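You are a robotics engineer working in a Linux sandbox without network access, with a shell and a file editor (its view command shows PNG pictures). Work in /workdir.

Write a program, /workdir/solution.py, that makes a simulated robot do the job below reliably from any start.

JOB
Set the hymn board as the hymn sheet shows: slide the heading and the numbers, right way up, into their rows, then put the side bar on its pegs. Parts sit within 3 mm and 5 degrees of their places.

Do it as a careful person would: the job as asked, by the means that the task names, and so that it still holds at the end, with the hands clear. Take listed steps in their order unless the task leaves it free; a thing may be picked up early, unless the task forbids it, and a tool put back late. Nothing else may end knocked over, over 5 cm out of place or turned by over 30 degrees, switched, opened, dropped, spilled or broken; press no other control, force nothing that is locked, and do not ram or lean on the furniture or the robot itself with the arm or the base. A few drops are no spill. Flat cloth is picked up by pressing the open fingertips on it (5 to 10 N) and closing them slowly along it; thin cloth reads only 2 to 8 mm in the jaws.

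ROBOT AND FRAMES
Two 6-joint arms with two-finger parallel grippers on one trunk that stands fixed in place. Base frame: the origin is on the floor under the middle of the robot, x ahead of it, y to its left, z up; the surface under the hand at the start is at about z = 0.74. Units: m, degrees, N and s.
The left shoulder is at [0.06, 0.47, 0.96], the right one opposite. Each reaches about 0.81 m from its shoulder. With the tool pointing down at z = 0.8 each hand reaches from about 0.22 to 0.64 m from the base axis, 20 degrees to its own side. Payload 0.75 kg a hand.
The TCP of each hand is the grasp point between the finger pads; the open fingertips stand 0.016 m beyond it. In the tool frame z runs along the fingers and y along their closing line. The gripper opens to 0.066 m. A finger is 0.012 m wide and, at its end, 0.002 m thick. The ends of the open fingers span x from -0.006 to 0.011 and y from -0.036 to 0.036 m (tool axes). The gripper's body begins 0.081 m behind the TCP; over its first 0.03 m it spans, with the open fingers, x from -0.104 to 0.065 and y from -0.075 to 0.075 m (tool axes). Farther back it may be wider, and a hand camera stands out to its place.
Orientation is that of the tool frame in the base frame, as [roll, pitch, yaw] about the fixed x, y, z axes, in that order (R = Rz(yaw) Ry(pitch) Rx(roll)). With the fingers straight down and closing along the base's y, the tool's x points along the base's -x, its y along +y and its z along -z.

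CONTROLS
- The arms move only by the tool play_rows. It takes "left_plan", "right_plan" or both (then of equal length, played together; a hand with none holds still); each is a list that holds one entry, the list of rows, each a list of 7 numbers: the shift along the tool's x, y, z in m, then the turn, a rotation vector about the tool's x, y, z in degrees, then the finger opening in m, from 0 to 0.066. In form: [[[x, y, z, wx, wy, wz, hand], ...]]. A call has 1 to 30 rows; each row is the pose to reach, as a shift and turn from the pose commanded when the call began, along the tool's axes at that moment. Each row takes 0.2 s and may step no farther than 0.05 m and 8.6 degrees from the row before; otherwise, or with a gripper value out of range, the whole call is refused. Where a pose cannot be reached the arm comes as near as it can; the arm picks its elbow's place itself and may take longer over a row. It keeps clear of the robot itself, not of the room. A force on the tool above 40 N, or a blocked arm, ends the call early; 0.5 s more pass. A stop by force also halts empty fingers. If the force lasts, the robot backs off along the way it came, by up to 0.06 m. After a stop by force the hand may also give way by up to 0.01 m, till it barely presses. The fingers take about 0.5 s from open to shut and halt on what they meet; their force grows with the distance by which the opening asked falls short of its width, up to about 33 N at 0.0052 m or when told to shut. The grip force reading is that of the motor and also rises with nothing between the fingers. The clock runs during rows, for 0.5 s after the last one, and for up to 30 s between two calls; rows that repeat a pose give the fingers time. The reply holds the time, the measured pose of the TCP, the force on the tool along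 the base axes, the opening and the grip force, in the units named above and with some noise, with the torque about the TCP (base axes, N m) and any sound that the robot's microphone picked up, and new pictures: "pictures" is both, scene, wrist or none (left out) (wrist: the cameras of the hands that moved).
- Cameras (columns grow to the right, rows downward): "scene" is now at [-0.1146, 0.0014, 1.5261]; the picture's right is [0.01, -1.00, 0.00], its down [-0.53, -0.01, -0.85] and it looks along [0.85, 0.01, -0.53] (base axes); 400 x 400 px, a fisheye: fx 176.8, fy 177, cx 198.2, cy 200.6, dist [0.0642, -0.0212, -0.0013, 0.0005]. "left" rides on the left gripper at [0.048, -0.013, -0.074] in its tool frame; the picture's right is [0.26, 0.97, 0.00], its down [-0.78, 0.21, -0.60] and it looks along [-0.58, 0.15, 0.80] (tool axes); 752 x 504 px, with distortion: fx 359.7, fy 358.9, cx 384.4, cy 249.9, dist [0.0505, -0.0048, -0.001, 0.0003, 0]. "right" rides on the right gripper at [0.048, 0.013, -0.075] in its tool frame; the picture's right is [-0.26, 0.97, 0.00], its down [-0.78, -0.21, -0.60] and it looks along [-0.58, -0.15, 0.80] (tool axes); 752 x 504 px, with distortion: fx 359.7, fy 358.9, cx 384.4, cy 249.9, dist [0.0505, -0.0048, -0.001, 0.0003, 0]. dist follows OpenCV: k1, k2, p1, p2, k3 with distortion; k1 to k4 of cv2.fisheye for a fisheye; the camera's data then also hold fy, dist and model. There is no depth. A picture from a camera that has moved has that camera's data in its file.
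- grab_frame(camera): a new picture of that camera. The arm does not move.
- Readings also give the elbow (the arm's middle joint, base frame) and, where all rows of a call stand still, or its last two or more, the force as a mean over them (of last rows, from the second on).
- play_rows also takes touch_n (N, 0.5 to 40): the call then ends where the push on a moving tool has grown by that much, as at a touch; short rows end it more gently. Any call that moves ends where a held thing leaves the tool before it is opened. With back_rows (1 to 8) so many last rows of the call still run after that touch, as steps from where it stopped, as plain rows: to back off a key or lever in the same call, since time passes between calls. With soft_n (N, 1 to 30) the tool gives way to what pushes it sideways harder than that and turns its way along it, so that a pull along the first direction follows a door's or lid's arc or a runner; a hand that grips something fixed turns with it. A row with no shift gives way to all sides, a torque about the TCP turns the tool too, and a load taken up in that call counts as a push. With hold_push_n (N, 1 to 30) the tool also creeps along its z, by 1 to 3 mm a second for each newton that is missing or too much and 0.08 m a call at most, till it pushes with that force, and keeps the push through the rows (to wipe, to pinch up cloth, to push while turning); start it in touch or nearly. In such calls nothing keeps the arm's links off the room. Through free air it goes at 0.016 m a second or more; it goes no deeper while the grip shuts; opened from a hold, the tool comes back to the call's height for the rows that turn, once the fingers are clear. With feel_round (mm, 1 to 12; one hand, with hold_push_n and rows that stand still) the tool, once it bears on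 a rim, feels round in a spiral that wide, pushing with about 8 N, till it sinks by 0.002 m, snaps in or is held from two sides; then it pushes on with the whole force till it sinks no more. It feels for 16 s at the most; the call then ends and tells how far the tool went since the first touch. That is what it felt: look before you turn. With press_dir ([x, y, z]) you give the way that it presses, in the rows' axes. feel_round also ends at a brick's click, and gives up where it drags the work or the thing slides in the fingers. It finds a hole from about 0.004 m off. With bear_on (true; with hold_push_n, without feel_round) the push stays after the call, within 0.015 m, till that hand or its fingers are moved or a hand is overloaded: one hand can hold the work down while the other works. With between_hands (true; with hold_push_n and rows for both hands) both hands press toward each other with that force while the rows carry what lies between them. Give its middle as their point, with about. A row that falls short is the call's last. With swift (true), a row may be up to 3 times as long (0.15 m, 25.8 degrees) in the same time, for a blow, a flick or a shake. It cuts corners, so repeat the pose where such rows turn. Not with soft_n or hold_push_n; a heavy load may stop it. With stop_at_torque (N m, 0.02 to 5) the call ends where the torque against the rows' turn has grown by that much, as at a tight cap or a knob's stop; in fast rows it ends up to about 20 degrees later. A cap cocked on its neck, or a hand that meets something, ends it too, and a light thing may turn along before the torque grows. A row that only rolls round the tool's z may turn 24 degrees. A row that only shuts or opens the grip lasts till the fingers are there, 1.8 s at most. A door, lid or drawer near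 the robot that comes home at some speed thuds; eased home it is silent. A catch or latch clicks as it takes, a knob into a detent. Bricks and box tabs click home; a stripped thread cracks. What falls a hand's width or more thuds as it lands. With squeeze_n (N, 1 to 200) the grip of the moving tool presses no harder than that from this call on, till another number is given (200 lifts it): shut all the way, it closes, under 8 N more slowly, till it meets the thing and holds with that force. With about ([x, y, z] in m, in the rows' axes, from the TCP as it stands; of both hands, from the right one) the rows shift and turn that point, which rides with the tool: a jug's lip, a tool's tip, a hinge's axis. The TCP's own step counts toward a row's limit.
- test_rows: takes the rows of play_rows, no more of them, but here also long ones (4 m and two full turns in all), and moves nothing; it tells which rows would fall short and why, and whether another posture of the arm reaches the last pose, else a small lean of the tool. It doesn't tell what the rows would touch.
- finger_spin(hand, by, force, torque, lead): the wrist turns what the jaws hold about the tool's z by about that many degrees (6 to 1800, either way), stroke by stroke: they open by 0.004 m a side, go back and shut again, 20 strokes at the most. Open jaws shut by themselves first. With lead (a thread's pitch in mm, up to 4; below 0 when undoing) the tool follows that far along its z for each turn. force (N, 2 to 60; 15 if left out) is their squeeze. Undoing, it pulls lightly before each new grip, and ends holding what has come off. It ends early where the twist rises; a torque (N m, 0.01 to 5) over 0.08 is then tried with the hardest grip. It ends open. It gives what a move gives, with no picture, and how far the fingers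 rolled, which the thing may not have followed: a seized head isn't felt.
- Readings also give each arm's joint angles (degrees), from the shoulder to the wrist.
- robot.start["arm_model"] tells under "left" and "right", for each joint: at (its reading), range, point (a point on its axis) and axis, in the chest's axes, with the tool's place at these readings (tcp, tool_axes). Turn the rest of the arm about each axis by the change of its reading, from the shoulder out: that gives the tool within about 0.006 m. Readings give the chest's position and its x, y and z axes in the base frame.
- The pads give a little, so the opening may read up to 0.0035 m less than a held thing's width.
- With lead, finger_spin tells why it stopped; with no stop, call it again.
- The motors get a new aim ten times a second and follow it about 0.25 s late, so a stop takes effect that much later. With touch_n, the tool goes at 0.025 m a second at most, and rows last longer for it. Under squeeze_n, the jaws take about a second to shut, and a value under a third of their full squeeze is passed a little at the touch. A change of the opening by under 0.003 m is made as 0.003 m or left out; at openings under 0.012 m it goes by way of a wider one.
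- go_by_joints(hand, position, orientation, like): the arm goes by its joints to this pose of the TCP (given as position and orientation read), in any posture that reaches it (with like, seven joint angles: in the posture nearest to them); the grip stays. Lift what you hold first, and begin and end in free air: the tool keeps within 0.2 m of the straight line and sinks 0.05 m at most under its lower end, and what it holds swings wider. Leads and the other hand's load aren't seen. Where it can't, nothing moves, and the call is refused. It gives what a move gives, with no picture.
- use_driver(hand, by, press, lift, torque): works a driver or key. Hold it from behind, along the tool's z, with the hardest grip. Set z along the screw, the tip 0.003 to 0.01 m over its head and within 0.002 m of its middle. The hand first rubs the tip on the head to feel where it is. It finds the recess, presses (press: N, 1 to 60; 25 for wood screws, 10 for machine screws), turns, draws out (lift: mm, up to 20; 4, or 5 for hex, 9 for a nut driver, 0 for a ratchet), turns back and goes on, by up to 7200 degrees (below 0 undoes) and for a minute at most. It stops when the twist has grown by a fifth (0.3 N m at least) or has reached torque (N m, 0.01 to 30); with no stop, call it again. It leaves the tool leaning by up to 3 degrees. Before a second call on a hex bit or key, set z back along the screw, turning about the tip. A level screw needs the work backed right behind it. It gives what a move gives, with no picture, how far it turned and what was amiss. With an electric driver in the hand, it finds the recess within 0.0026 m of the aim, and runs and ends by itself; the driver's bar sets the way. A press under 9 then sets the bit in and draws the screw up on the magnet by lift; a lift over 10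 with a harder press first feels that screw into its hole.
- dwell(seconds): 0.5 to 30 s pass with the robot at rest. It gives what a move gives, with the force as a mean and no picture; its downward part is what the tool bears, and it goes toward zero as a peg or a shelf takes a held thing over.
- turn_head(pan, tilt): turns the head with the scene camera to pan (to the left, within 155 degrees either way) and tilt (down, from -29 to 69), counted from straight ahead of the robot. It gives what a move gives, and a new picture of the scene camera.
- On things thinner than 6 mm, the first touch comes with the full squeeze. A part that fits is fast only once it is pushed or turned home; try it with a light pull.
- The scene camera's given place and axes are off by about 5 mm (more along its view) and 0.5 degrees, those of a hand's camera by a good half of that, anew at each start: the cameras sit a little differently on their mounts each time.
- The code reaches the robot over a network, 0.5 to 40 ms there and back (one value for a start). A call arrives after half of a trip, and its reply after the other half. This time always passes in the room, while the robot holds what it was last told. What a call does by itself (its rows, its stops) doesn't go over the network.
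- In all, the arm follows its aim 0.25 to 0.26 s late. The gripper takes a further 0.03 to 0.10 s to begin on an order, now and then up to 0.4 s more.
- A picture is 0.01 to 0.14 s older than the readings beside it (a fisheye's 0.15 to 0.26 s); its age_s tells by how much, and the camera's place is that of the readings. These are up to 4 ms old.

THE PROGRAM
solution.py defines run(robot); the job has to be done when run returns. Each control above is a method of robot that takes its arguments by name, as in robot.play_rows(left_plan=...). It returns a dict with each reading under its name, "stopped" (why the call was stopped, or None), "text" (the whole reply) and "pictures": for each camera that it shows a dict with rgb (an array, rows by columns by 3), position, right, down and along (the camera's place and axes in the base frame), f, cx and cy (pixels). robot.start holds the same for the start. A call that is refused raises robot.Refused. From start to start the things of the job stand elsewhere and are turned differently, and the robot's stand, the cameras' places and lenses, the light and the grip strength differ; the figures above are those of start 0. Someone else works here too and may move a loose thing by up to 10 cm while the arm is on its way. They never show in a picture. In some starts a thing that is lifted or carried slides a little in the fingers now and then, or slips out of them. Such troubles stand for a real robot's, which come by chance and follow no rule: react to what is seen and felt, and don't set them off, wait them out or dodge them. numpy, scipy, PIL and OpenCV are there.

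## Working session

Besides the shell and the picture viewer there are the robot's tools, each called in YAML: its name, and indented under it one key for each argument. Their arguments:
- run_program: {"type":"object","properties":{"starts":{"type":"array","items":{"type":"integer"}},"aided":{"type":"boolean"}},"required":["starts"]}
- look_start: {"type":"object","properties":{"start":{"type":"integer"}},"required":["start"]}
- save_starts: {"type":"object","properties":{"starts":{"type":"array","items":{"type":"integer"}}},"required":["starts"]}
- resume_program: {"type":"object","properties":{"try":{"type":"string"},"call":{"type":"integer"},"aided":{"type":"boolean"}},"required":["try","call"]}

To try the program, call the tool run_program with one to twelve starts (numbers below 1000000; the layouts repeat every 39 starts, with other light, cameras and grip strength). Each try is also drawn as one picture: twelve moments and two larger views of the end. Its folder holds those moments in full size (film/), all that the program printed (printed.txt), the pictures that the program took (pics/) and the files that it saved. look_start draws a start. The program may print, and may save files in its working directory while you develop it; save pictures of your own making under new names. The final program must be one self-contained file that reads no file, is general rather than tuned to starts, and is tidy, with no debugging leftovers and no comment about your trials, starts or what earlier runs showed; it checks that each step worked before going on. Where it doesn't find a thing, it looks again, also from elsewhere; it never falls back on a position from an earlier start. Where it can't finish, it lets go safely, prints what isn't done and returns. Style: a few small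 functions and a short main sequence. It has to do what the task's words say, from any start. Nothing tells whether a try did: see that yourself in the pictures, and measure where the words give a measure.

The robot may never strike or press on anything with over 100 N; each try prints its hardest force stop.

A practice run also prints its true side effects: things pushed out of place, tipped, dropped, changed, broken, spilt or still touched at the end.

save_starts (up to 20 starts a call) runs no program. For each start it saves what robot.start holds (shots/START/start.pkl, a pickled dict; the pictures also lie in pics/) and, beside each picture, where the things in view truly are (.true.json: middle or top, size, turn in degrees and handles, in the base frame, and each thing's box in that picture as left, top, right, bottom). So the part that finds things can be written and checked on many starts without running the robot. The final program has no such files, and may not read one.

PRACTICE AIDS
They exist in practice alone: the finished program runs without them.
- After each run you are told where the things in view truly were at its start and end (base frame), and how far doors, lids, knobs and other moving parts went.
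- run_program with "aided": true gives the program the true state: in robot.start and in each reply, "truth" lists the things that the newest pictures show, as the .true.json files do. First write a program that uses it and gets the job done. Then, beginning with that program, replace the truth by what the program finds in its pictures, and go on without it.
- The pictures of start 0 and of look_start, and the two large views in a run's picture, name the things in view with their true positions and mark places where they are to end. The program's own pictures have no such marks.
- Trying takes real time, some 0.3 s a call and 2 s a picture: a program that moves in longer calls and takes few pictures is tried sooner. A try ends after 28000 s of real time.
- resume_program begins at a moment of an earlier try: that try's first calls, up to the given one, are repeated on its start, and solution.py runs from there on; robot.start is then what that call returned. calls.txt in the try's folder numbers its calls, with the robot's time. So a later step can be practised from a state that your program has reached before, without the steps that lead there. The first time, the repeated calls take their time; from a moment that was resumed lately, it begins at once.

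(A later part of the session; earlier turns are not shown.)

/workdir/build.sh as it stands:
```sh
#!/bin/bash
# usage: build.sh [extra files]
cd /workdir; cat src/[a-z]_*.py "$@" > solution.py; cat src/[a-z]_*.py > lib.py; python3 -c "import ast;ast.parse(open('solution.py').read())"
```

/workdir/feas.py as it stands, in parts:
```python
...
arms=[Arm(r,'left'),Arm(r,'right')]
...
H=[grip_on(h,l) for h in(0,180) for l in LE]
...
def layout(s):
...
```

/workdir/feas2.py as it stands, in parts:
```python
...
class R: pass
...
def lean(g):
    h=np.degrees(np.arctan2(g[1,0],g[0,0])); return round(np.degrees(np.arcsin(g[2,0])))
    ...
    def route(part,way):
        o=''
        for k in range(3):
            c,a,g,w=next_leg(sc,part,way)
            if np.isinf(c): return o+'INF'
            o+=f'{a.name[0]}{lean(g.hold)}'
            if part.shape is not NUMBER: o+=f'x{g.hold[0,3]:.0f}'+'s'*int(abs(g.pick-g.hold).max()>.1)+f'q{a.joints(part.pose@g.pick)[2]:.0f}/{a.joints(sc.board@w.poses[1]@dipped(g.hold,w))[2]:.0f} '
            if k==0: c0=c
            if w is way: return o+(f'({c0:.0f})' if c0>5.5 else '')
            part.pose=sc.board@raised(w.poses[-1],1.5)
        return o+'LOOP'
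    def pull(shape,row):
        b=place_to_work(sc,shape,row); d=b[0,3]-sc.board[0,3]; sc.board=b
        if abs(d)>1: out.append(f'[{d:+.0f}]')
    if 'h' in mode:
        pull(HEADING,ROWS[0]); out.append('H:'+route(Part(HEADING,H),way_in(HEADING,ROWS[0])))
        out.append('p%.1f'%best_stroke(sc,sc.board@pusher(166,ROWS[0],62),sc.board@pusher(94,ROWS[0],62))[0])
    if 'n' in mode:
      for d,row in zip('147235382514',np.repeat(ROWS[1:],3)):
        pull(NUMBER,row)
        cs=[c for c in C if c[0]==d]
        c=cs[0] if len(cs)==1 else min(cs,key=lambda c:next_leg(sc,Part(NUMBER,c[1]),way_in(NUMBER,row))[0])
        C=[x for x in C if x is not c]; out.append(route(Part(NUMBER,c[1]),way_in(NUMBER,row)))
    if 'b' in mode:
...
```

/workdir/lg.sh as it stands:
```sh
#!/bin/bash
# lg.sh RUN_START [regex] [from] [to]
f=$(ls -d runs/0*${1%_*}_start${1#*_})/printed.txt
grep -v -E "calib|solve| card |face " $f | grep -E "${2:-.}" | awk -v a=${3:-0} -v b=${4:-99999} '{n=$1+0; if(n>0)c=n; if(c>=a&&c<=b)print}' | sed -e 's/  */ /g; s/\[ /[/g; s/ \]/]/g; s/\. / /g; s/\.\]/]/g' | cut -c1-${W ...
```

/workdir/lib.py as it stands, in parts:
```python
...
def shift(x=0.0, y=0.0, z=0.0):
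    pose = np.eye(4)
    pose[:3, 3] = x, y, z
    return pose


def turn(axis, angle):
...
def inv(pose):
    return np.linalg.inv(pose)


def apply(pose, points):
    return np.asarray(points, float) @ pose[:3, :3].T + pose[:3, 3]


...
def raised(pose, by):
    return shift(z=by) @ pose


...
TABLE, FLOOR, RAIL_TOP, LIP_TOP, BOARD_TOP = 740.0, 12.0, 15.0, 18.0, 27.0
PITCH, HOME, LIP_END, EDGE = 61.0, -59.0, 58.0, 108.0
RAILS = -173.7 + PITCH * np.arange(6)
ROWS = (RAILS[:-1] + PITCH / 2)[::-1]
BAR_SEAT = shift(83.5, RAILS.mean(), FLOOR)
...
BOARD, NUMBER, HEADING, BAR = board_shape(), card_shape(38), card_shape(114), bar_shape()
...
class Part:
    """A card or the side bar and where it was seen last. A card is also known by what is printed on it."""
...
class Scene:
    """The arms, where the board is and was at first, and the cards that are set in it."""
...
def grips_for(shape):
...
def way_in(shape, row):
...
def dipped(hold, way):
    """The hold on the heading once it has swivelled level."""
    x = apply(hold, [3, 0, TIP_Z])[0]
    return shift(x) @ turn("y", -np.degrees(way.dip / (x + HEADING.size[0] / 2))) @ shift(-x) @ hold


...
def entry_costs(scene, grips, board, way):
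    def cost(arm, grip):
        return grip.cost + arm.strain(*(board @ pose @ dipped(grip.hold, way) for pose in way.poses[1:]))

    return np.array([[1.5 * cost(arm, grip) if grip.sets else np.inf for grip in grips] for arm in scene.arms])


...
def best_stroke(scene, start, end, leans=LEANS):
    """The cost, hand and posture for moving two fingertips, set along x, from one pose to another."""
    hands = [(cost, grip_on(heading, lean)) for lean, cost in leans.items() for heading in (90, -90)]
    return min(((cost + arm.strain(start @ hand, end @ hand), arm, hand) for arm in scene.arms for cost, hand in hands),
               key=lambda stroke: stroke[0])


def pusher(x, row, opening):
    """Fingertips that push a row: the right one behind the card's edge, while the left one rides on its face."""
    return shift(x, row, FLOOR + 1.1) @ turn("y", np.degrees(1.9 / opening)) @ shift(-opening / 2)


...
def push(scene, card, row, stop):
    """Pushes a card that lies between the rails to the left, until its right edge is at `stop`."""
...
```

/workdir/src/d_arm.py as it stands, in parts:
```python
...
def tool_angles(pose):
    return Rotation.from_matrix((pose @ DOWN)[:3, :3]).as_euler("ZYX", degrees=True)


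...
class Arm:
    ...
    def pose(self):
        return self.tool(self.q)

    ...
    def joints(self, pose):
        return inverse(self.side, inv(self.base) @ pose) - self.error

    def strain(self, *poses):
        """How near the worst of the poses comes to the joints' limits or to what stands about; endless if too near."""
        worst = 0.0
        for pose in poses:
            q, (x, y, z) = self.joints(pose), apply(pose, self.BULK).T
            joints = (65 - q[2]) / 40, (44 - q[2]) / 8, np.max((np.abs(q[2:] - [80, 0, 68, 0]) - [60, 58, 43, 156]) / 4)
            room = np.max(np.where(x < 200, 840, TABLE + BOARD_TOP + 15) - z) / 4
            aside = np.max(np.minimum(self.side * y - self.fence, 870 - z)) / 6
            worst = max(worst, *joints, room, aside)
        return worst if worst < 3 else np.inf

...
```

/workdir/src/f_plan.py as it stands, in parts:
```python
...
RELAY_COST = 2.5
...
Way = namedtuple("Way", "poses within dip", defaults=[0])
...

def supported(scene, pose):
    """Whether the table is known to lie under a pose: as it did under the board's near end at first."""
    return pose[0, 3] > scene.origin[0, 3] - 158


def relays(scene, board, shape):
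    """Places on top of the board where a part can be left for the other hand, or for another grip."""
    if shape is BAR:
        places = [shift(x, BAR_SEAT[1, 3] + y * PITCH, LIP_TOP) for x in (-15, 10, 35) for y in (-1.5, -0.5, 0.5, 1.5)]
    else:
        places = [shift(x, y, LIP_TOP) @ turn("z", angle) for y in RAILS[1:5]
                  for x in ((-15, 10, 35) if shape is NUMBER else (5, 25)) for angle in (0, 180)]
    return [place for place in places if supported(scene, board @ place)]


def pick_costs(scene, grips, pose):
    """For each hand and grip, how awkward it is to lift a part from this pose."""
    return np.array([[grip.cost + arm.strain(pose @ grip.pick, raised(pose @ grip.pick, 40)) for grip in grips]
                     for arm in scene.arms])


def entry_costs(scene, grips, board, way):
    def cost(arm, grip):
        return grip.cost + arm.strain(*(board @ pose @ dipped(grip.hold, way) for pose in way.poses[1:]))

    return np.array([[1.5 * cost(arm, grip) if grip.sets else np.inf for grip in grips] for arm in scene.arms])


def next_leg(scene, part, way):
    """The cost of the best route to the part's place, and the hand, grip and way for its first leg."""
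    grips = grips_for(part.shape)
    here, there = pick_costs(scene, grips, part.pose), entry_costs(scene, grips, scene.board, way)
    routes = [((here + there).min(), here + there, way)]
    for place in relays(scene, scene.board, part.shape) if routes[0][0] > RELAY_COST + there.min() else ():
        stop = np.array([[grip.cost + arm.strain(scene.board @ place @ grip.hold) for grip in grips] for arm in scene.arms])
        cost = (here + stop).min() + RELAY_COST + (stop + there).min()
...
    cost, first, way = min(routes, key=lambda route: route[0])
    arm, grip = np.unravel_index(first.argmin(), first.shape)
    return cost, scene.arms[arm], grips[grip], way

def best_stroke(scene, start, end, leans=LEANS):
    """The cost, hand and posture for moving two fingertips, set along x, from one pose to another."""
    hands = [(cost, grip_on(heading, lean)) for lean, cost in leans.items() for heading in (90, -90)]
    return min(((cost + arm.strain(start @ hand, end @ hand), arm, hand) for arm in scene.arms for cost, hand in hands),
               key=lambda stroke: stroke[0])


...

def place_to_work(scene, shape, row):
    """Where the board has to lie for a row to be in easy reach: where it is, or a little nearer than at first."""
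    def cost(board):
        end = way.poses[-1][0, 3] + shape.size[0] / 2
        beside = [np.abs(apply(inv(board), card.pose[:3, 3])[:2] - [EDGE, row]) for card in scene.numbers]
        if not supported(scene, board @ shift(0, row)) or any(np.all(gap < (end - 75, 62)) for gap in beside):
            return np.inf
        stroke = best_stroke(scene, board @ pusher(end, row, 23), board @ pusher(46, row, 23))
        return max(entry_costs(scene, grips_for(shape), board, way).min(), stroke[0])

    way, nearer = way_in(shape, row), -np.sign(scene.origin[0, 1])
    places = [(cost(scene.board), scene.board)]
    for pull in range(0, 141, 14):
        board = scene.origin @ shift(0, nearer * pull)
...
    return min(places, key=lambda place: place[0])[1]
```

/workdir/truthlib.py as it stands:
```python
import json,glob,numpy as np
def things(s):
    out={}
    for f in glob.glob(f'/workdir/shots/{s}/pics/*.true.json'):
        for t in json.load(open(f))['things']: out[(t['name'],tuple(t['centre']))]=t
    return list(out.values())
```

```bash
cd /workdir && cat > t20.py <<'EOF'
exec(open('feas2.py').read().split('mode=')[0])
np.set_printoptions(suppress=True,precision=0,linewidth=200)
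for s in [int(a) for a in sys.argv[1:]]:
    sc=Scene(r); B,C,H,Bar=layout(s); sc.board=sc.origin=B; sc.arms[1].fence=-H[1,3]+110
    way=way_in(HEADING,ROWS[0]); G=grips_for(HEADING)
    for pull in (110,140,160):
        b=B@shift(0,-pull*np.sign(B[0,1])); e=entry_costs(sc,G,b,way); a,g=np.unravel_index(e.argmin(),e.shape); arm=sc.arms[a]
        st=best_stroke(sc,b@pusher(161,ROWS[0],23),b@pusher(46,ROWS[0],23)); st2=best_stroke(sc,b@pusher(166,ROWS[0],62),b@pusher(94,ROWS[0],62))
        print(s,pull,'%.1f'%e.min(),arm.name,lean(G[g].hold),G[g].hold[0,3].round(),arm.joints(b@way.poses[-1]@dipped(G[g].hold,way)),'push %.1f %.1f'%(st[0],st2[0]),st2[1].name,tool_angles(st2[2]),st2[1].joints(b@pusher(166,ROWS[0],62)@st2[2]))
EOF
python3 t20.py 16 27 30 32 9 5 19
```

```text
16 110 6.1 right -42 52.0 [ 34.  69.  36.  33.  60. -70.] push inf inf left [ 90. -20.  -0.] [  50.   79.   11.  -17.   79. -128.]
16 140 1.6 left 20 8.0 [ 38.  65.  44.  30.  54. 115.] push inf 3.1 left [ 90. -31.  -0.] [  55.   75.   22.  -28.   68. -118.]
16 160 0.7 left 20 8.0 [ 39.  60.  53.  31.  50. 113.] push 4.8 1.4 left [ 90. -31.  -0.] [  56.   69.   36.  -30.   63. -112.]
27 110 4.3 right -36 50.0 [ 34.  67.  39.  27.  64. -71.] push inf 4.4 right [-90.  42.  -0.] [ 52.  57.  65. -50.  37.  82.]
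27 140 0.8 left 20 8.0 [ 41.  61.  51.  28.  48. 121.] push 4.0 1.3 right [ 90. -31.  -0.] [  52.   54.   66.  -32.   41. -113.]
27 160 0.5 left 20 8.0 [ 42.  58.  58.  29.  44. 121.] push 1.6 0.8 right [ 90. -31.  -0.] [  53.   51.   71.  -34.   40. -109.]
30 110 5.1 right -36 50.0 [ 35.  68.  35.  26.  63. -65.] push inf inf left [ 90. -20.  -0.] [  51.   79.   11.  -17.   79. -127.]
30 140 1.2 left 20 8.0 [ 39.  64.  46.  30.  53. 115.] push inf 3.0 left [ 90. -31.  -0.] [  55.   75.   23.  -29.   68. -117.]
30 160 0.6 left 20 8.0 [ 40.  59.  55.  31.  49. 114.] push 4.8 1.3 left [ 90. -31.  -0.] [  57.   68.   36.  -30.   63. -111.]
32 110 3.1 right -28 48.0 [ 36.  64.  41.  19.  65. -64.] push 5.2 2.6 right [ 90. -31.  -0.] [  50.   56.   62.  -31.   43. -115.]
32 140 1.0 left 20 8.0 [ 42.  63.  48.  28.  49. 121.] push 2.0 0.8 right [ 90. -31.  -0.] [  52.   52.   70.  -34.   40. -109.]
32 160 0.6 left 20 8.0 [ 43.  59.  55.  29.  45. 120.] push 0.9 0.6 right [ 90. -26.  -0.] [  52.   50.   72.  -27.   42. -114.]
9 110 4.3 right -36 50.0 [ 29.  66.  39.  27.  63. -71.] push inf 4.6 right [-90.  42.  -0.] [ 46.  57.  64. -50.  38.  82.]
9 140 2.9 right -28 48.0 [ 33.  61.  47.  19.  62. -65.] push 4.3 1.5 right [ 90. -31.  -0.] [  46.   54.   65.  -32.   42. -112.]
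9 160 2.2 right -20 47.0 [ 36.  60.  48.  11.  65. -58.] push 1.9 0.8 right [ 90. -31.  -0.] [  48.   51.   71.  -35.   40. -108.]
5 110 0.0 left 20 23.0 [ 55.  39.  97. -15.  70. -22.] push 0.0 0.0 left [ 90. -20.  -0.] [ 37.  31. 108.  18.  56.  30.]
5 140 0.0 left 20 23.0 [ 58.  37. 101. -14.  69. -19.] push 0.0 0.0 left [ 90. -20.  -0.] [ 40.  29. 113.  19.  53.  31.]
5 160 0.2 left 12 10.0 [ 60.  34. 104. -11.  63. -18.] push 0.0 0.0 left [ 90. -20.  -0.] [ 42.  27. 117.  20.  51.  32.]
19 110 0.1 left 20 23.0 [ 46.  52.  69.  32.  43. 111.] push 0.5 0.3 left [ 90. -26.  -0.] [  62.   56.   59.  -28.   55. -109.]
19 140 0.0 left 20 23.0 [ 49.  49.  77.  34.  39. 110.] push 0.3 0.1 left [ 90. -20.  -0.] [  63.   54.   61.  -21.   57. -112.]
19 160 0.0 left 20 23.0 [ 50.  46.  82.  36.  36. 109.] push 0.2 0.0 left [ 90. -20.  -0.] [  65.   52.   66.  -22.   55. -109.]
```

```bash
cd /workdir && for s in 1 2 3 4 6 7; do echo == $s; ./lg.sh 25_$s "shift|lag|find " | awk '/shift/{p=6} p>0{print; p--} ' | grep -A4 shift | head -16; done
```

```text
== 1
== 2
51/16 shift [-45 0 0] 0.00 right [-8 -94.4 23.2 180 0 90]
58/17 lag [-18.93 9.07 -7.42] [11 7 -0.2]
59/17 lag [-1 0.37 -7.76] [11.1 3.2 0.4]
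63/18 find [472.7 -65.2 740 0 0 -85.3] 0.87 655 [480.6 -66.7 740 -0.1 0.2 -87.2]
117/29 shift [39.39 2.71 0.16] 0.00 right [-8 -137.4 23.2 180 0 90]
123/30 lag [23.5 -14.94 -4.8] [-16.5 -9.8 12.5]
124/30 lag [6.46 -9.74 -4.85] [-13.4 -3.6 12.7]
125/30 lag [-2.15 -1.71 -6.37] [-9.9 2.2 12.8]
129/31 find [526.1 -67.6 740 0 0 -87.4] 0.84 685 [519.4 -63.6 740.1 -0 0.1 -85.6]
== 3
== 4
== 6
== 7
47/15 shift [-30 0 0] 0.00 left [-8 27.6 23.2 180 0 90]
54/16 lag [-13.52 -7.62 -7.83] [13.4 -6.9 -1]
55/16 lag [-3.41 -4.09 -7.85] [10.3 -1.9 -0.6]
56/16 lag [-3.54 -4.01 -7.7] [0.4 7.1 6.1]
60/17 find [440.6 128.3 740 0 0 -88.2] 0.74 578 [450.6 124.6 739.7 -0.1 -0.3 -87.4]
```

```bash
cd /workdir && python3 - <<'EOF'
P='src/f_plan.py'
s=open(P).read()
a=s.index('def place_to_work')
s=s[:a]+'''def best_push(scene, board, row, edge, stop):
    """The cost, hand, posture, opening and end for pushing a card's right edge to `stop`, or part of that way."""
    opening, stop = (62, EDGE - 14) if edge > EDGE else (23, stop)
    start = board @ pusher(edge + 4, row, opening)
    pushes = [(*best_stroke(scene, start, board @ pusher(end, row, opening)), opening, end)
              for end in (stop, stop + 25, stop + 45) if end < max(edge - 12, stop + 1)]
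    return min(pushes, key=lambda push: push[0] + (push[4] - stop) / 30)


def place_to_work(scene, shape, row):
    """Where the board has to lie for a row to be in easy reach: where it is, or nearer than at first."""
    def cost(board):
        edge = way.poses[-1][0, 3] + shape.size[0] / 2
        beside = [np.abs(apply(inv(board), card.pose[:3, 3])[:2] - [EDGE, row]) for card in scene.numbers]
        if not supported(scene, board @ shift(0, row)) or any(np.all(gap < (edge - 75, 62)) for gap in beside):
            return np.inf
        pushes = [best_push(scene, board, row, x, 45)[0] for x in (edge, 70)]
        return max(entry_costs(scene, grips_for(shape), board, way).min(), *pushes)

    way, nearer = way_in(shape, row), -np.sign(scene.origin[0, 1])
    places = [(cost(scene.board), scene.board)]
    for pull in range(0, 151, 15):
        board = scene.origin @ shift(0, nearer * pull)
        places.append((max(cost(shift(x) @ board) for x in (-8, 8)) + 0.7 + pull / 120, board))
    return min(places, key=lambda place: place[0])[1]
'''
open(P,'w').write(s)
s=open('src/d_arm.py').read().replace("870 - z)) / 6","870 - z)) / 10"); open('src/d_arm.py','w').write(s)
s=open('feas2.py').read().replace("best_stroke(sc,sc.board@pusher(166,ROWS[0],62),sc.board@pusher(94,ROWS[0],62))[0]","best_push(sc,sc.board,ROWS[0],163,45)[0]").replace("+110","+112").replace("C=[x for x in C if x is not c];","C=[x for x in C if x is not c]; sc.numbers=[Part(NUMBER,c[1]) for c in C];")
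open('feas2.py','w').write(s)
EOF
./build.sh dev.py; (python3 feas2.py hnb $(seq 0 19) > fa.txt &  python3 feas2.py hnb $(seq 20 38) > fb.txt; wait); cat fa.txt fb.txt
```

```text
0 [448.  61.] [-15] H:r-12x29q64/46  p0.9 r20 r20 l20 l4 l20 r20 l4 r12 l4 l4 l12 l12 B:l-12x0q127/40  7
1 [431.  46.] [-134] H:r4x42q88/71  p0.0 r12 r20 l20 l4 l4 r20 [+134] l20 r20 l4 l4 l4 l4 B:l4x0q104/69 r4x-0q65/66  8
2 [524. -62.] [-150] H:r20x39q59/66  p0.0 r20 r20 l20r20 [+150] l26r20 l26r20 r4 l26r20 r12 l26r20 l31r20 l26r20 l26r20 B:l-28x0q98/33 r4x-0q73/71 (10) 11
3 [391.  27.] H:r4x42q103/48  p0.2 r4 r20 l26 l12 l20 r12 l4 r20 l4 l4 l4 l4 B:l4x0q121/73 r4x-0q73/81  9
4 [434.  39.] [-75] H:r4x42q75/55  p0.1 r4 r20 l20 l12 l12 l12 l4 r20 l4 [+75] r20 l4 l4 B:l4x0q113/67 r4x-0q64/68  8
5 [529.  98.] H:r-36x19sq47/33 l20x23q76/82 (13) p0.0 l20 l12 l12 l20 l20 l-4 l26l20 INF l20 r31l26(7) l31l26(7) r-42l12l26(16) B:l-4x-0q74/53  12
6 [436. 141.] [-30] H:r-4x44q50/48 l20x8q114/51  p0.8 l20 l20 l20 l12 l12 l20 l4 r12 l20 [+30] l4 l20 l20 B:l-4x0q100/61  7
7 [457. 115.] [-105] H:r12x-15q61/42 l20x8q109/62  p0.6 l4 l12 l12 l12 l12 l12 [+105] l20 r20 l4 r4 r4 r4 B:l-4x0q108/45  8
8 [449. -48.] H:r-4x44q84/45  p0.1 r4 r12 l20r20 l20r20 l20r20 r12 l20r20 r20 l20r20 l20r20 l20r20 l20r20 B:l-4x0q106/41 r4x-0q84/87  11
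9 [583.  61.] [-150] H:r-28x32sq22/51 (10) p0.9 r20 r20 l26 [+45] l20 l26 l31 [+60] l26 r20 l20 [+45] r12 l20 l20 B:l-12x0q66/39 r31x-0q50/42 (8) 9
10 [469.  50.] [-150] H:r4x42q59/66  p0.0 l20 l20 l20 [+150] l12r20 l26 l26 l12 r12 l4 r20 r12 r12 B:l4x0q94/64 r12x-0q57/63  9
11 [483. -60.] H:r-4x44q66/46  p0.2 r20 r20 l20r20 l20r20 l20r20 r12 l26r20 r20 l20r20 l26r12 l20r12 l20r12 B:l-12x0q104/42 r4x-0q76/83  10
12 [456. -28.] H:r-4x44q81/51  p0.2 r4 r12 l20r20 l12r20 l20r20 r4 l20r20 r20 l20r20 l20r20 l20r20 l20r20 B:l-4x0q118/57 r4x-0q71/82  11
13 [550. -44.] [-150] H:r-4x44q38/70  p0.0 r12 r20 l26r20 [+150] l26r20 l26r20 r12 l31r20 r20 l26r20 l31r20 l26r20 l26r20 B:l20x-0q111/39 r12x-0q68/68 (6) 11
14 [500. 154.] [-134] H:r31x-12sq41/35 l20x23q98/60 (9) p0.5 l12 l4 l20 l20 l20 r20 [+134] l-4 r26 l4 l26 r20 r20 B:l-4x0q93/37  8
15 [451. -50.] H:r-4x28q98/45  p0.1 r4 r12 l20r20 l20r20 l20r20 r12 l20r20 r20 l20r20 l20r20 l20r20 l20r20 B:l-4x0q110/43 r4x-0q82/87  11
16 [558. 122.] [-150] H:r-20x31q49/39 l20x8q88/42 (8) p2.2 l20 r26 l20 [+105] l20 l12 l26 l26 r26 l12 [+45] r20 r20 l4 B:l26x-0q106/52  9
17 [432.  58.] H:r20x8q50/55 l20x23q66/95  p0.0 l20 l20 l20 l20 l20 l12 l12 r20l20 l20 r20l26 r20l26 r20l26 B:l4x-0q114/63  11
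18 [431.  67.] [-120] H:r4x42q66/63  p0.0 r12 r20 l20 l4 l4 l4 [+120] l20 r20 l4 r20 l4 l12 B:l-12x0q125/40  8
19 [438. 112.] H:r-20x47q49/39 (8) p1.2 l26 l12 l12 l4 l20 l20 l12 r20 l12 r4 l20 r4 B:l-4x0q115/54  7
20 [535.  46.] [-149] H:r-4x44q37/51  p0.2 r20 r20 l26 [+105] l12r20 l26r20 r20 l20 r20 l20r20 [+45] l26 l20 l20 B:l20x-0q102/61 r20x-0q65/55  9
21 [479.  58.] [-149] H:r4x42q71/59  p0.0 r20 r20 l20 [+149] l12r26 l26 r12 l12 r12 l12 l-4 l12 l4 B:l4x0q94/62 r20x-0q63/66  9
22 [453. -24.] H:r-4x44q93/46  p0.2 r4 r20 l20r20 l12r20 l20r20 r4 l20r20 r20 l20r20 l20r20 l20r20 l20r20 B:l-4x0q114/57 r4x-0q73/81  10
23 [500.   7.] [-150] H:r4x42q59/70  p0.0 r12 r12 l31 [+150] l20r20 l20r20 r12 l20r20 r12 l12r20 l26 l26 l26 B:l-4x0q94/57 r12x-0q58/69  10
24 [372.  61.] H:r-4x44q103/50  p0.4 l20 r20 l20 l4 l20 l20 l4 r20 l12 r20 r20 l20 B:l-4x0q126/47  8
25 [434.   7.] [-104] H:r12x41q83/66  p0.0 r12 r12 l20r20 l20r20 l20r20 r20 [+104] l20r20 r20 l20r20 l4r20 l20r20 l20r20 B:l4x-0q112/74 r4x-0q70/77  10
26 [527.  18.] [-150] H:r4x42q52/58  p0.0 r20 r20 l31 [+150] l20r26 l20r26 r20 l26r20 r20 l12r20 l31 l20 l20 B:l-4x0q81/53 r20x-0q52/66  10
27 [529. 108.] [-119] H:r-20x16q47/38 l20x8q83/31 (8) p0.9 r26 r26 l20 l4 l12 r20 [+119] l26 r26 l12 l26 l12 l4 B:l20x-0q112/41  8
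28 [526.  43.] [-150] H:r4x42q56/50  p0.2 r20 r20 l20 [+120] l20r20 l31 r20 l20 r20 l20 [+30] l26 l20 l20 B:l-4x0q84/54 r20x-0q52/58  9
29 [454. 120.] [-105] H:r12x-15q69/44 l20x23q105/57  p0.6 l4 l12 l12 l20 l20 l12 [+105] l20 r20 l4 r4 r4 r4 B:l-4x0q121/46  9
30 [550. 117.] [-105] H:r31x-12q24/48 r-36x50q74/40 (14) p3.1 l20 l20 l20 l12 l26 l20 [+105] l12 r31 l4 r20 r26 r26 B:l4x0q75/68 l20x-0q96/45  8
31 [494. -23.] [-120] H:r4x42q61/71  p0.0 r12 r12 l20r20 l20r20 l20r20 r20 [+120] l20r20 r20 l20r20 l26r20 l20r20 l20r20 B:l-4x0q104/47 r4x-0q62/71  10
32 [526.  95.] [-75] H:r26x-12q39/49 r-36x50q78/35 (14) p1.3 l20 r26 l26 l20 l12 r20 l31 r20 l4 [+75] l31 r20 l-4 B:l20x-0q101/38  8
33 [501.  70.] [-90] H:r-12x45q59/44  p0.8 r20 r20 l20 l12 l20 l20 [+90] l20 r20 l12 r20 l20 l20 B:l-4x0q110/61 r20x-0q58/55  8
34 [477.  22.] [-150] H:r4x42q54/71  p0.0 r12 r12 l26 [+150] l12r20 l20r20 l20r20 l12r20 r20 l4r20 r12 l12 l12 B:l4x0q78/59 r12x-0q61/70  10
35 [417. 151.] H:r-4x44q55/36 l20x8q115/49  p0.7 l12 l20 l12 l12 l20 l20 l20 r12 l20 r4 l4 l20 B:l4x0q113/62  8
36 [447. -12.] H:r-4x44q86/49  p0.2 r20 r20 l20r20 l20r20 l20r20 r12 l31 r20 l20r20 l20r20 l20r20 l20r20 B:l4x0q100/57 r4x-0q68/80  10
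37 [474.  63.] [-150] H:r4x42q62/62  p0.1 l20 l20 l20 [+150] l20 l20 r20 l20 r20 l4 l12 r12 r12 B:l12x-0q124/39  8
38 [549.  -4.] [-105] H:r-4x44q58/48  p0.3 r20 r20 l20r20 l20r20 l20r20 r12 [+105] l26r20 r20 l12r20 l31 l31 l20r20 B:l-12x0q84/48 r20x-0q53/66 (6) 10
```

```bash
cd /workdir && python3 - <<'EOF'
P='src/f_plan.py'
s=open(P).read()
a=s.index('def relays('); b=s.index('def best_stroke')
s=s[:a]+'''def relays(scene, board, shape):
    """Places on top of the board's lips where a part can be left for the other hand, or for another grip."""
    if shape is BAR:
        places = [shift(x, BAR_SEAT[1, 3] + y * PITCH, LIP_TOP) for x in (-15, 10, 35) for y in (-1.5, -0.5, 0.5, 1.5)]
    else:
        places = [shift(x, y, LIP_TOP) @ turn("z", angle) for y in np.minimum(RAILS[1:], RAILS[-1] - 1.5)
                  for x in ((-20, 10, 38) if shape is NUMBER else (5, 20)) for angle in (0, 180)]
    return [place for place in places if supported(scene, board @ place)]


def entry_costs(scene, grips, board, way):
    """For each hand and grip, how awkward it is to bring the part down its way."""
    def cost(arm, grip):
        return grip.cost + arm.strain(*(board @ pose @ dipped(grip.hold, way) for pose in way.poses[1:]))

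    return np.array([[1.5 * cost(arm, grip) if grip.sets else np.inf for grip in grips] for arm in scene.arms])


def next_leg(scene, board, part, way):
    """The cost of the best route to the part's place, and the hand, grip and way for its first leg."""
    grips = grips_for(part.shape)
    here = np.array([[grip.cost + arm.strain(part.pose @ grip.pick) for grip in grips] for arm in scene.arms])
    there = entry_costs(scene, grips, board, way)
    routes = [((here + there).min(), here + there, way)]
    for place in relays(scene, board, part.shape) if routes[0][0] > here.min() + RELAY_COST + there.min() else ():
        stop = np.array([[grip.cost + arm.strain(board @ place @ grip.hold) for grip in grips] for arm in scene.arms])
        cost = (here + stop).min() + RELAY_COST + (stop + there).min()
        routes.append((cost, here + stop, Way([raised(place, z) for z in (20, 5, -1.5)], (2.5, 2.5, 2))))
    cost, first, way = min(routes, key=lambda route: route[0])
    arm, grip = np.unravel_index(first.argmin(), first.shape)
    return cost, scene.arms[arm], grips[grip], way


'''+s[b:]
a=s.index('def place_to_work')
s=s[:a]+'''def place_to_work(scene, card, row):
    """Where the board has to lie for a row to be in easy reach: where it is, or nearer than at first."""
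    def cost(board):
        edges = way.poses[-1][0, 3] + card.shape.size[0] / 2, 70
        return max(entry_costs(scene, grips_for(card.shape), board, way).min(),
                   *(best_push(scene, board, row, edge, 45)[0] for edge in edges))

    way, places, best = way_in(card.shape, row), [], (np.inf, scene.board)
    for pull in range(0, 151, 15):
        board = scene.origin @ shift(0, -np.sign(scene.origin[0, 1]) * pull)
        places.append((cost(shift(8) @ board) + 0.7 + (pull / 110) ** 2, board))
    for effort, board in sorted([(cost(scene.board), scene.board)] + places, key=lambda place: place[0]):
        if effort < best[0] and supported(scene, board @ shift(0, row), 8 * (board is not scene.board)):
            effort += max(0, next_leg(scene, board, card, way)[0] - 7)
            best = (effort, board) if effort < best[0] else best
    return best[1]


def crowded(scene, heading, numbers):
    """Whether the heading's right end would come down on loose numbers, as it sticks out of its row."""
    end = place_to_work(scene, heading, ROWS[0]) @ shift(HEADING.size[0] + 20, ROWS[0])
    return any(np.all(np.abs(inv(end) @ card.pose)[:2, 3] < (70, 72)) for card in numbers)
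'''
s=s.replace('''def supported(scene, pose):''','''def supported(scene, pose, margin=0):''').replace("scene.origin[0, 3] - 158","scene.origin[0, 3] - 160 + margin")
open(P,'w').write(s)
s=open('feas2.py').read().replace("next_leg(sc,","next_leg(sc,sc.board,").replace("def pull(shape,row):\n        b=place_to_work(sc,shape,row)","def pull(part,row):\n        b=place_to_work(sc,part,row)").replace("pull(HEADING,ROWS[0]);","out.append('LAST'*crowded(sc,Part(HEADING,H),sc.numbers)); pull(Part(HEADING,H),ROWS[0]);").replace("        pull(NUMBER,row)\n","").replace("        C=[x for x in C if x is not c];","        pull(Part(NUMBER,c[1]),row); C=[x for x in C if x is not c];")
open('feas2.py','w').write(s)
EOF
./build.sh dev.py; (python3 feas2.py hnb $(seq 0 19) > fa.txt &  python3 feas2.py hnb $(seq 20 38) > fb.txt; wait); cat fa.txt fb.txt
```

```text
0 [448.  61.] LAST [-74] H:r4x42q55/52  p0.4 r20 r20 l20 l4 l12 l12 l12 r20 l12 [+74] r20 l12 l12 B:l-12x0q127/40  8
1 [431.  46.]  [-90] H:r4x42q88/57  p0.0 r4 r20 l20 l4 l12 r20 [+90] l4 r20 l4 l4 l4 l4 B:l4x0q104/69 r4x-0q65/66  8
2 [524. -62.]  [-105] H:r4x42q65/61  p0.0 r12 r12 l20r20 l20r20 l20r20 r20 [+105] l26r20 r12 l20r20 l31r20 l26r20 l26r20 B:l-28x0q98/33 r4x-0q73/71 (10) 12
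3 [391.  27.]  H:r4x42q103/48  p0.2 r4 r20 l26 l12 l20 r12 l4 r20 l4 l4 l4 l4 B:l4x0q121/73 r4x-0q73/81  8
4 [434.  39.] LAST [-90] H:r4x42q75/60  p0.0 r4 r20 l20 l12 l12 l12 [+90] l4 r20 l4 r20 l4 l4 B:l4x0q113/67 r4x-0q64/68  7
5 [529.  98.]  H:r31x-12sq35/42 l20x23q89/82 (8) p0.0 l20 l12 l12 l20 l20 l-4 l26l20 r20l20 l20 r26l26 r20l26 r26l26 B:l-4x-0q74/53  14
6 [436. 141.] LAST [-60] H:r-12x29q55/44 l20x8q110/62  p0.5 l20 l20 l4 l20 l20 l20 l4 r4 l20 [+60] r4 l20 l20 B:l-4x0q100/61  8
7 [457. 115.]  [-75] H:r-4x28q65/38 l20x8q105/52  p0.9 l12 l12 l12 l4 l20 l20 l20 r4 l20 [+75] r4 r4 r4 B:l-4x0q108/45  8
8 [449. -48.]  [-75] H:r12x41q82/66  p0.0 r12 r12 l20r20 l20r20 l20r20 r12 l20r20 r20 l20r20 [+75] l20r20 l20r20 l20r20 B:l-4x0q106/41 r4x-0q84/87  12
9 [583.  61.]  [-150] H:r-28x32sq22/51 (10) p0.9 r20 r20 l26 [+75] l26 l31 l31 l26 r20 l20 [+75] r12 l20 l20 B:l-12x0q66/39 r31x-0q50/42 (8) 9
10 [469.  50.]  [-105] H:r4x42q59/51  p0.2 r12 r12 l20 l12 l20 l20 [+105] l12 r12 l4 r20 l12 l12 B:l4x0q94/64 r12x-0q57/63  8
11 [483. -60.]  H:r-4x44q66/46  p0.2 r20 r20 l20r20 l20r20 l20r20 r12 l26r20 r20 l20r20 l26r12 l20r12 l20r12 B:l-12x0q104/42 r4x-0q76/83  13
12 [456. -28.]  H:r-4x44q81/51  p0.2 r4 r12 l20r20 l12r20 l20r20 r4 l20r20 r20 l20r20 l20r20 l20r20 l20r20 B:l-4x0q118/57 r4x-0q71/82  13
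13 [550. -44.]  [-120] H:r-4x44q38/59  p0.0 r12 r20 l26r20 l26r20 l20r20 r20 [+120] l31r20 r20 l20r20 l31r20 l20r20 l26r20 B:l20x-0q111/39 r12x-0q68/68 (6) 12
14 [500. 154.]  [-104] H:r26x-12sq30/38 l20x8q107/58 (8) p0.8 l12 l4 l20 l12 l12 l26 [+104] l-4 r26 l4 r20 r20 r20 B:l-4x0q93/37  11
15 [451. -50.]  H:r-4x28q98/45  p0.1 r4 r12 l20r20 l20r20 l20r20 r12 l20r20 r20 l20r20 l20r20 l20r20 l20r20 B:l-4x0q110/43 r4x-0q82/87  12
16 [558. 122.]  [-150] H:r-20x31q49/36 l20x8q89/42 (8) p2.2 l20 l20 l20 [+105] l12 l26 l26 l12 r26 l12 [+45] r20 r20 r26 B:l26x-0q106/52  8
17 [432.  58.]  H:r20x23q55/60 l20x23q79/95  p0.0 l20 l20 l20 l20 l20 l12 l12 r20l20 l20 r20l26 r20l26 r20l26 B:l4x-0q114/63  11
18 [431.  67.]  [-90] H:r4x42q66/53  p0.2 r12 r20 l20 l4 l4 l-4 [+90] l20 r20 l4 r20 l4 l12 B:l-12x0q125/40  7
19 [438. 112.] LAST [-60] H:r-12x45q41/52  p0.7 l12 l12 l12 l12 l20 l20 l20 r4 l20 [+60] r4 r4 r4 B:l-4x0q115/54  7
20 [535.  46.]  [-134] H:r-12x29q41/46  p0.3 r20 r20 l20r20 l20 l26 r20 [+105] l12r20 r20 l20r20 [+30] l26 l20 l20 B:l12x-0q95/65 r20x-0q56/55  9
21 [479.  58.]  [-120] H:r4x42q71/47  p0.2 r20 r20 l20 l4 l4 r12 [+120] l26 r12 l12 l12 l12 l4 B:l4x0q94/62 r20x-0q63/66  8
22 [453. -24.]  H:r-4x44q93/46  p0.2 r4 r20 l20r20 l12r20 l20r20 r4 l20r20 r20 l20r20 l20r20 l20r20 l20r20 B:l-4x0q114/57 r4x-0q73/81  12
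23 [500.   7.]  [-105] H:r4x42q59/54  p0.0 r12 r12 l20r20 l26 l26 l26 [+105] l20r20 r12 l12r20 r20 l26 l26 B:l-4x0q94/57 r12x-0q58/69  9
24 [372.  61.]  [-60] H:r4x42q98/63  p0.0 l20 r20 l20 l4 l4 r20 l12 r20 l20 [+60] l4 r20 l20 B:l-4x0q126/47  7
25 [434.   7.]  [-90] H:r4x42q87/68  p0.0 r12 r12 l20r20 l20r20 l20r20 r20 [+90] l20r20 r20 l20r20 l4r20 l20r20 l20r20 B:l4x-0q112/74 r4x-0q70/77  12
26 [527.  18.]  [-120] H:r4x42q52/46  p0.2 r20 r20 l20r20 l20 l26 r20 [+120] l26r20 r20 l12r20 l31 l20 l20 B:l-4x0q81/53 r20x-0q52/66  9
27 [529. 108.] LAST [-149] H:r-12x29q42/44 l20x8q90/47 (6) p0.9 r20 r26 l20 [+104] l12 l26 l26 l12 r20 l12 [+45] r20 l12 l20 B:l20x-0q112/41  8
28 [526.  43.]  [-120] H:r-4x44q63/48  p0.4 r20 r20 l26 l20 l20 r20 [+90] l26 r20 l20 [+30] l26 l20 l20 B:l-4x0q84/54 r20x-0q52/58  8
29 [454. 120.]  [-90] H:r20x23q44/47 l20x8q78/60  p0.8 l4 l12 l12 l12 l12 l20 [+90] l20 r20 l4 r4 r4 r4 B:l-4x0q121/46  9
30 [550. 117.] LAST [-150] H:r31x-12q24/38 l20x8q90/44 (7) p2.1 l20 l20 l20 [+105] l12 l26 l20 l12 r20 l4 [+45] r20 r20 r26 B:l4x0q75/68 l20x-0q96/45  8
31 [494. -23.]  [-90] H:r4x42q61/61  p0.0 r12 r12 l20r20 l20r20 l20r20 r20 [+90] l20r20 r20 l20r20 l20r20 l20r20 l20r20 B:l-4x0q104/47 r4x-0q62/71  12
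32 [526.  95.] LAST [-150] H:r-12x45q43/48  p0.7 l20 r20 l20 [+90] l12 l12 r20 l31 r20 l20 [+60] l31 r20 l26 B:l20x-0q101/38  8
33 [501.  70.] LAST [-150] H:r-4x44q54/59  p0.3 r20 r20 l20 [+105] l12 l20 l20 l20 r20 l4 [+45] r20 l20 l20 B:l-4x0q110/61 r20x-0q58/55  8
34 [477.  22.]  [-105] H:r4x42q54/56  p0.0 r12 r12 l20r20 l20 l20 l20 [+105] l12r20 r20 l12r20 r12 l12 l12 B:l4x0q78/59 r12x-0q61/70  9
35 [417. 151.]  H:r-12x29q59/42 l20x8q116/49 (6) p0.7 l12 l20 l12 l12 l20 l20 l20 r12 l20 r4 l4 l20 B:l4x0q113/62  9
36 [447. -12.]  H:r-4x44q86/49  p0.2 r20 r20 l20r20 l12r20 l20r20 r12 l31 r20 l20r20 l20r20 l20r20 l20r20 B:l4x0q100/57 r4x-0q68/80  12
37 [474.  63.]  [-105] H:r-4x28q65/49  p0.3 r20 r20 l20 l12 l20 l20 [+75] l20 r20 l4 [+30] r12 l12 l12 B:l12x-0q124/39  8
38 [549.  -4.] LAST [-120] H:r-4x44q58/55  p0.2 r20 r20 l20r20 l20r20 l31 r12 [+120] l20r20 r20 l12r20 l31 l31 l20r20 B:l-12x0q84/48 r20x-0q53/66 (6) 11
```

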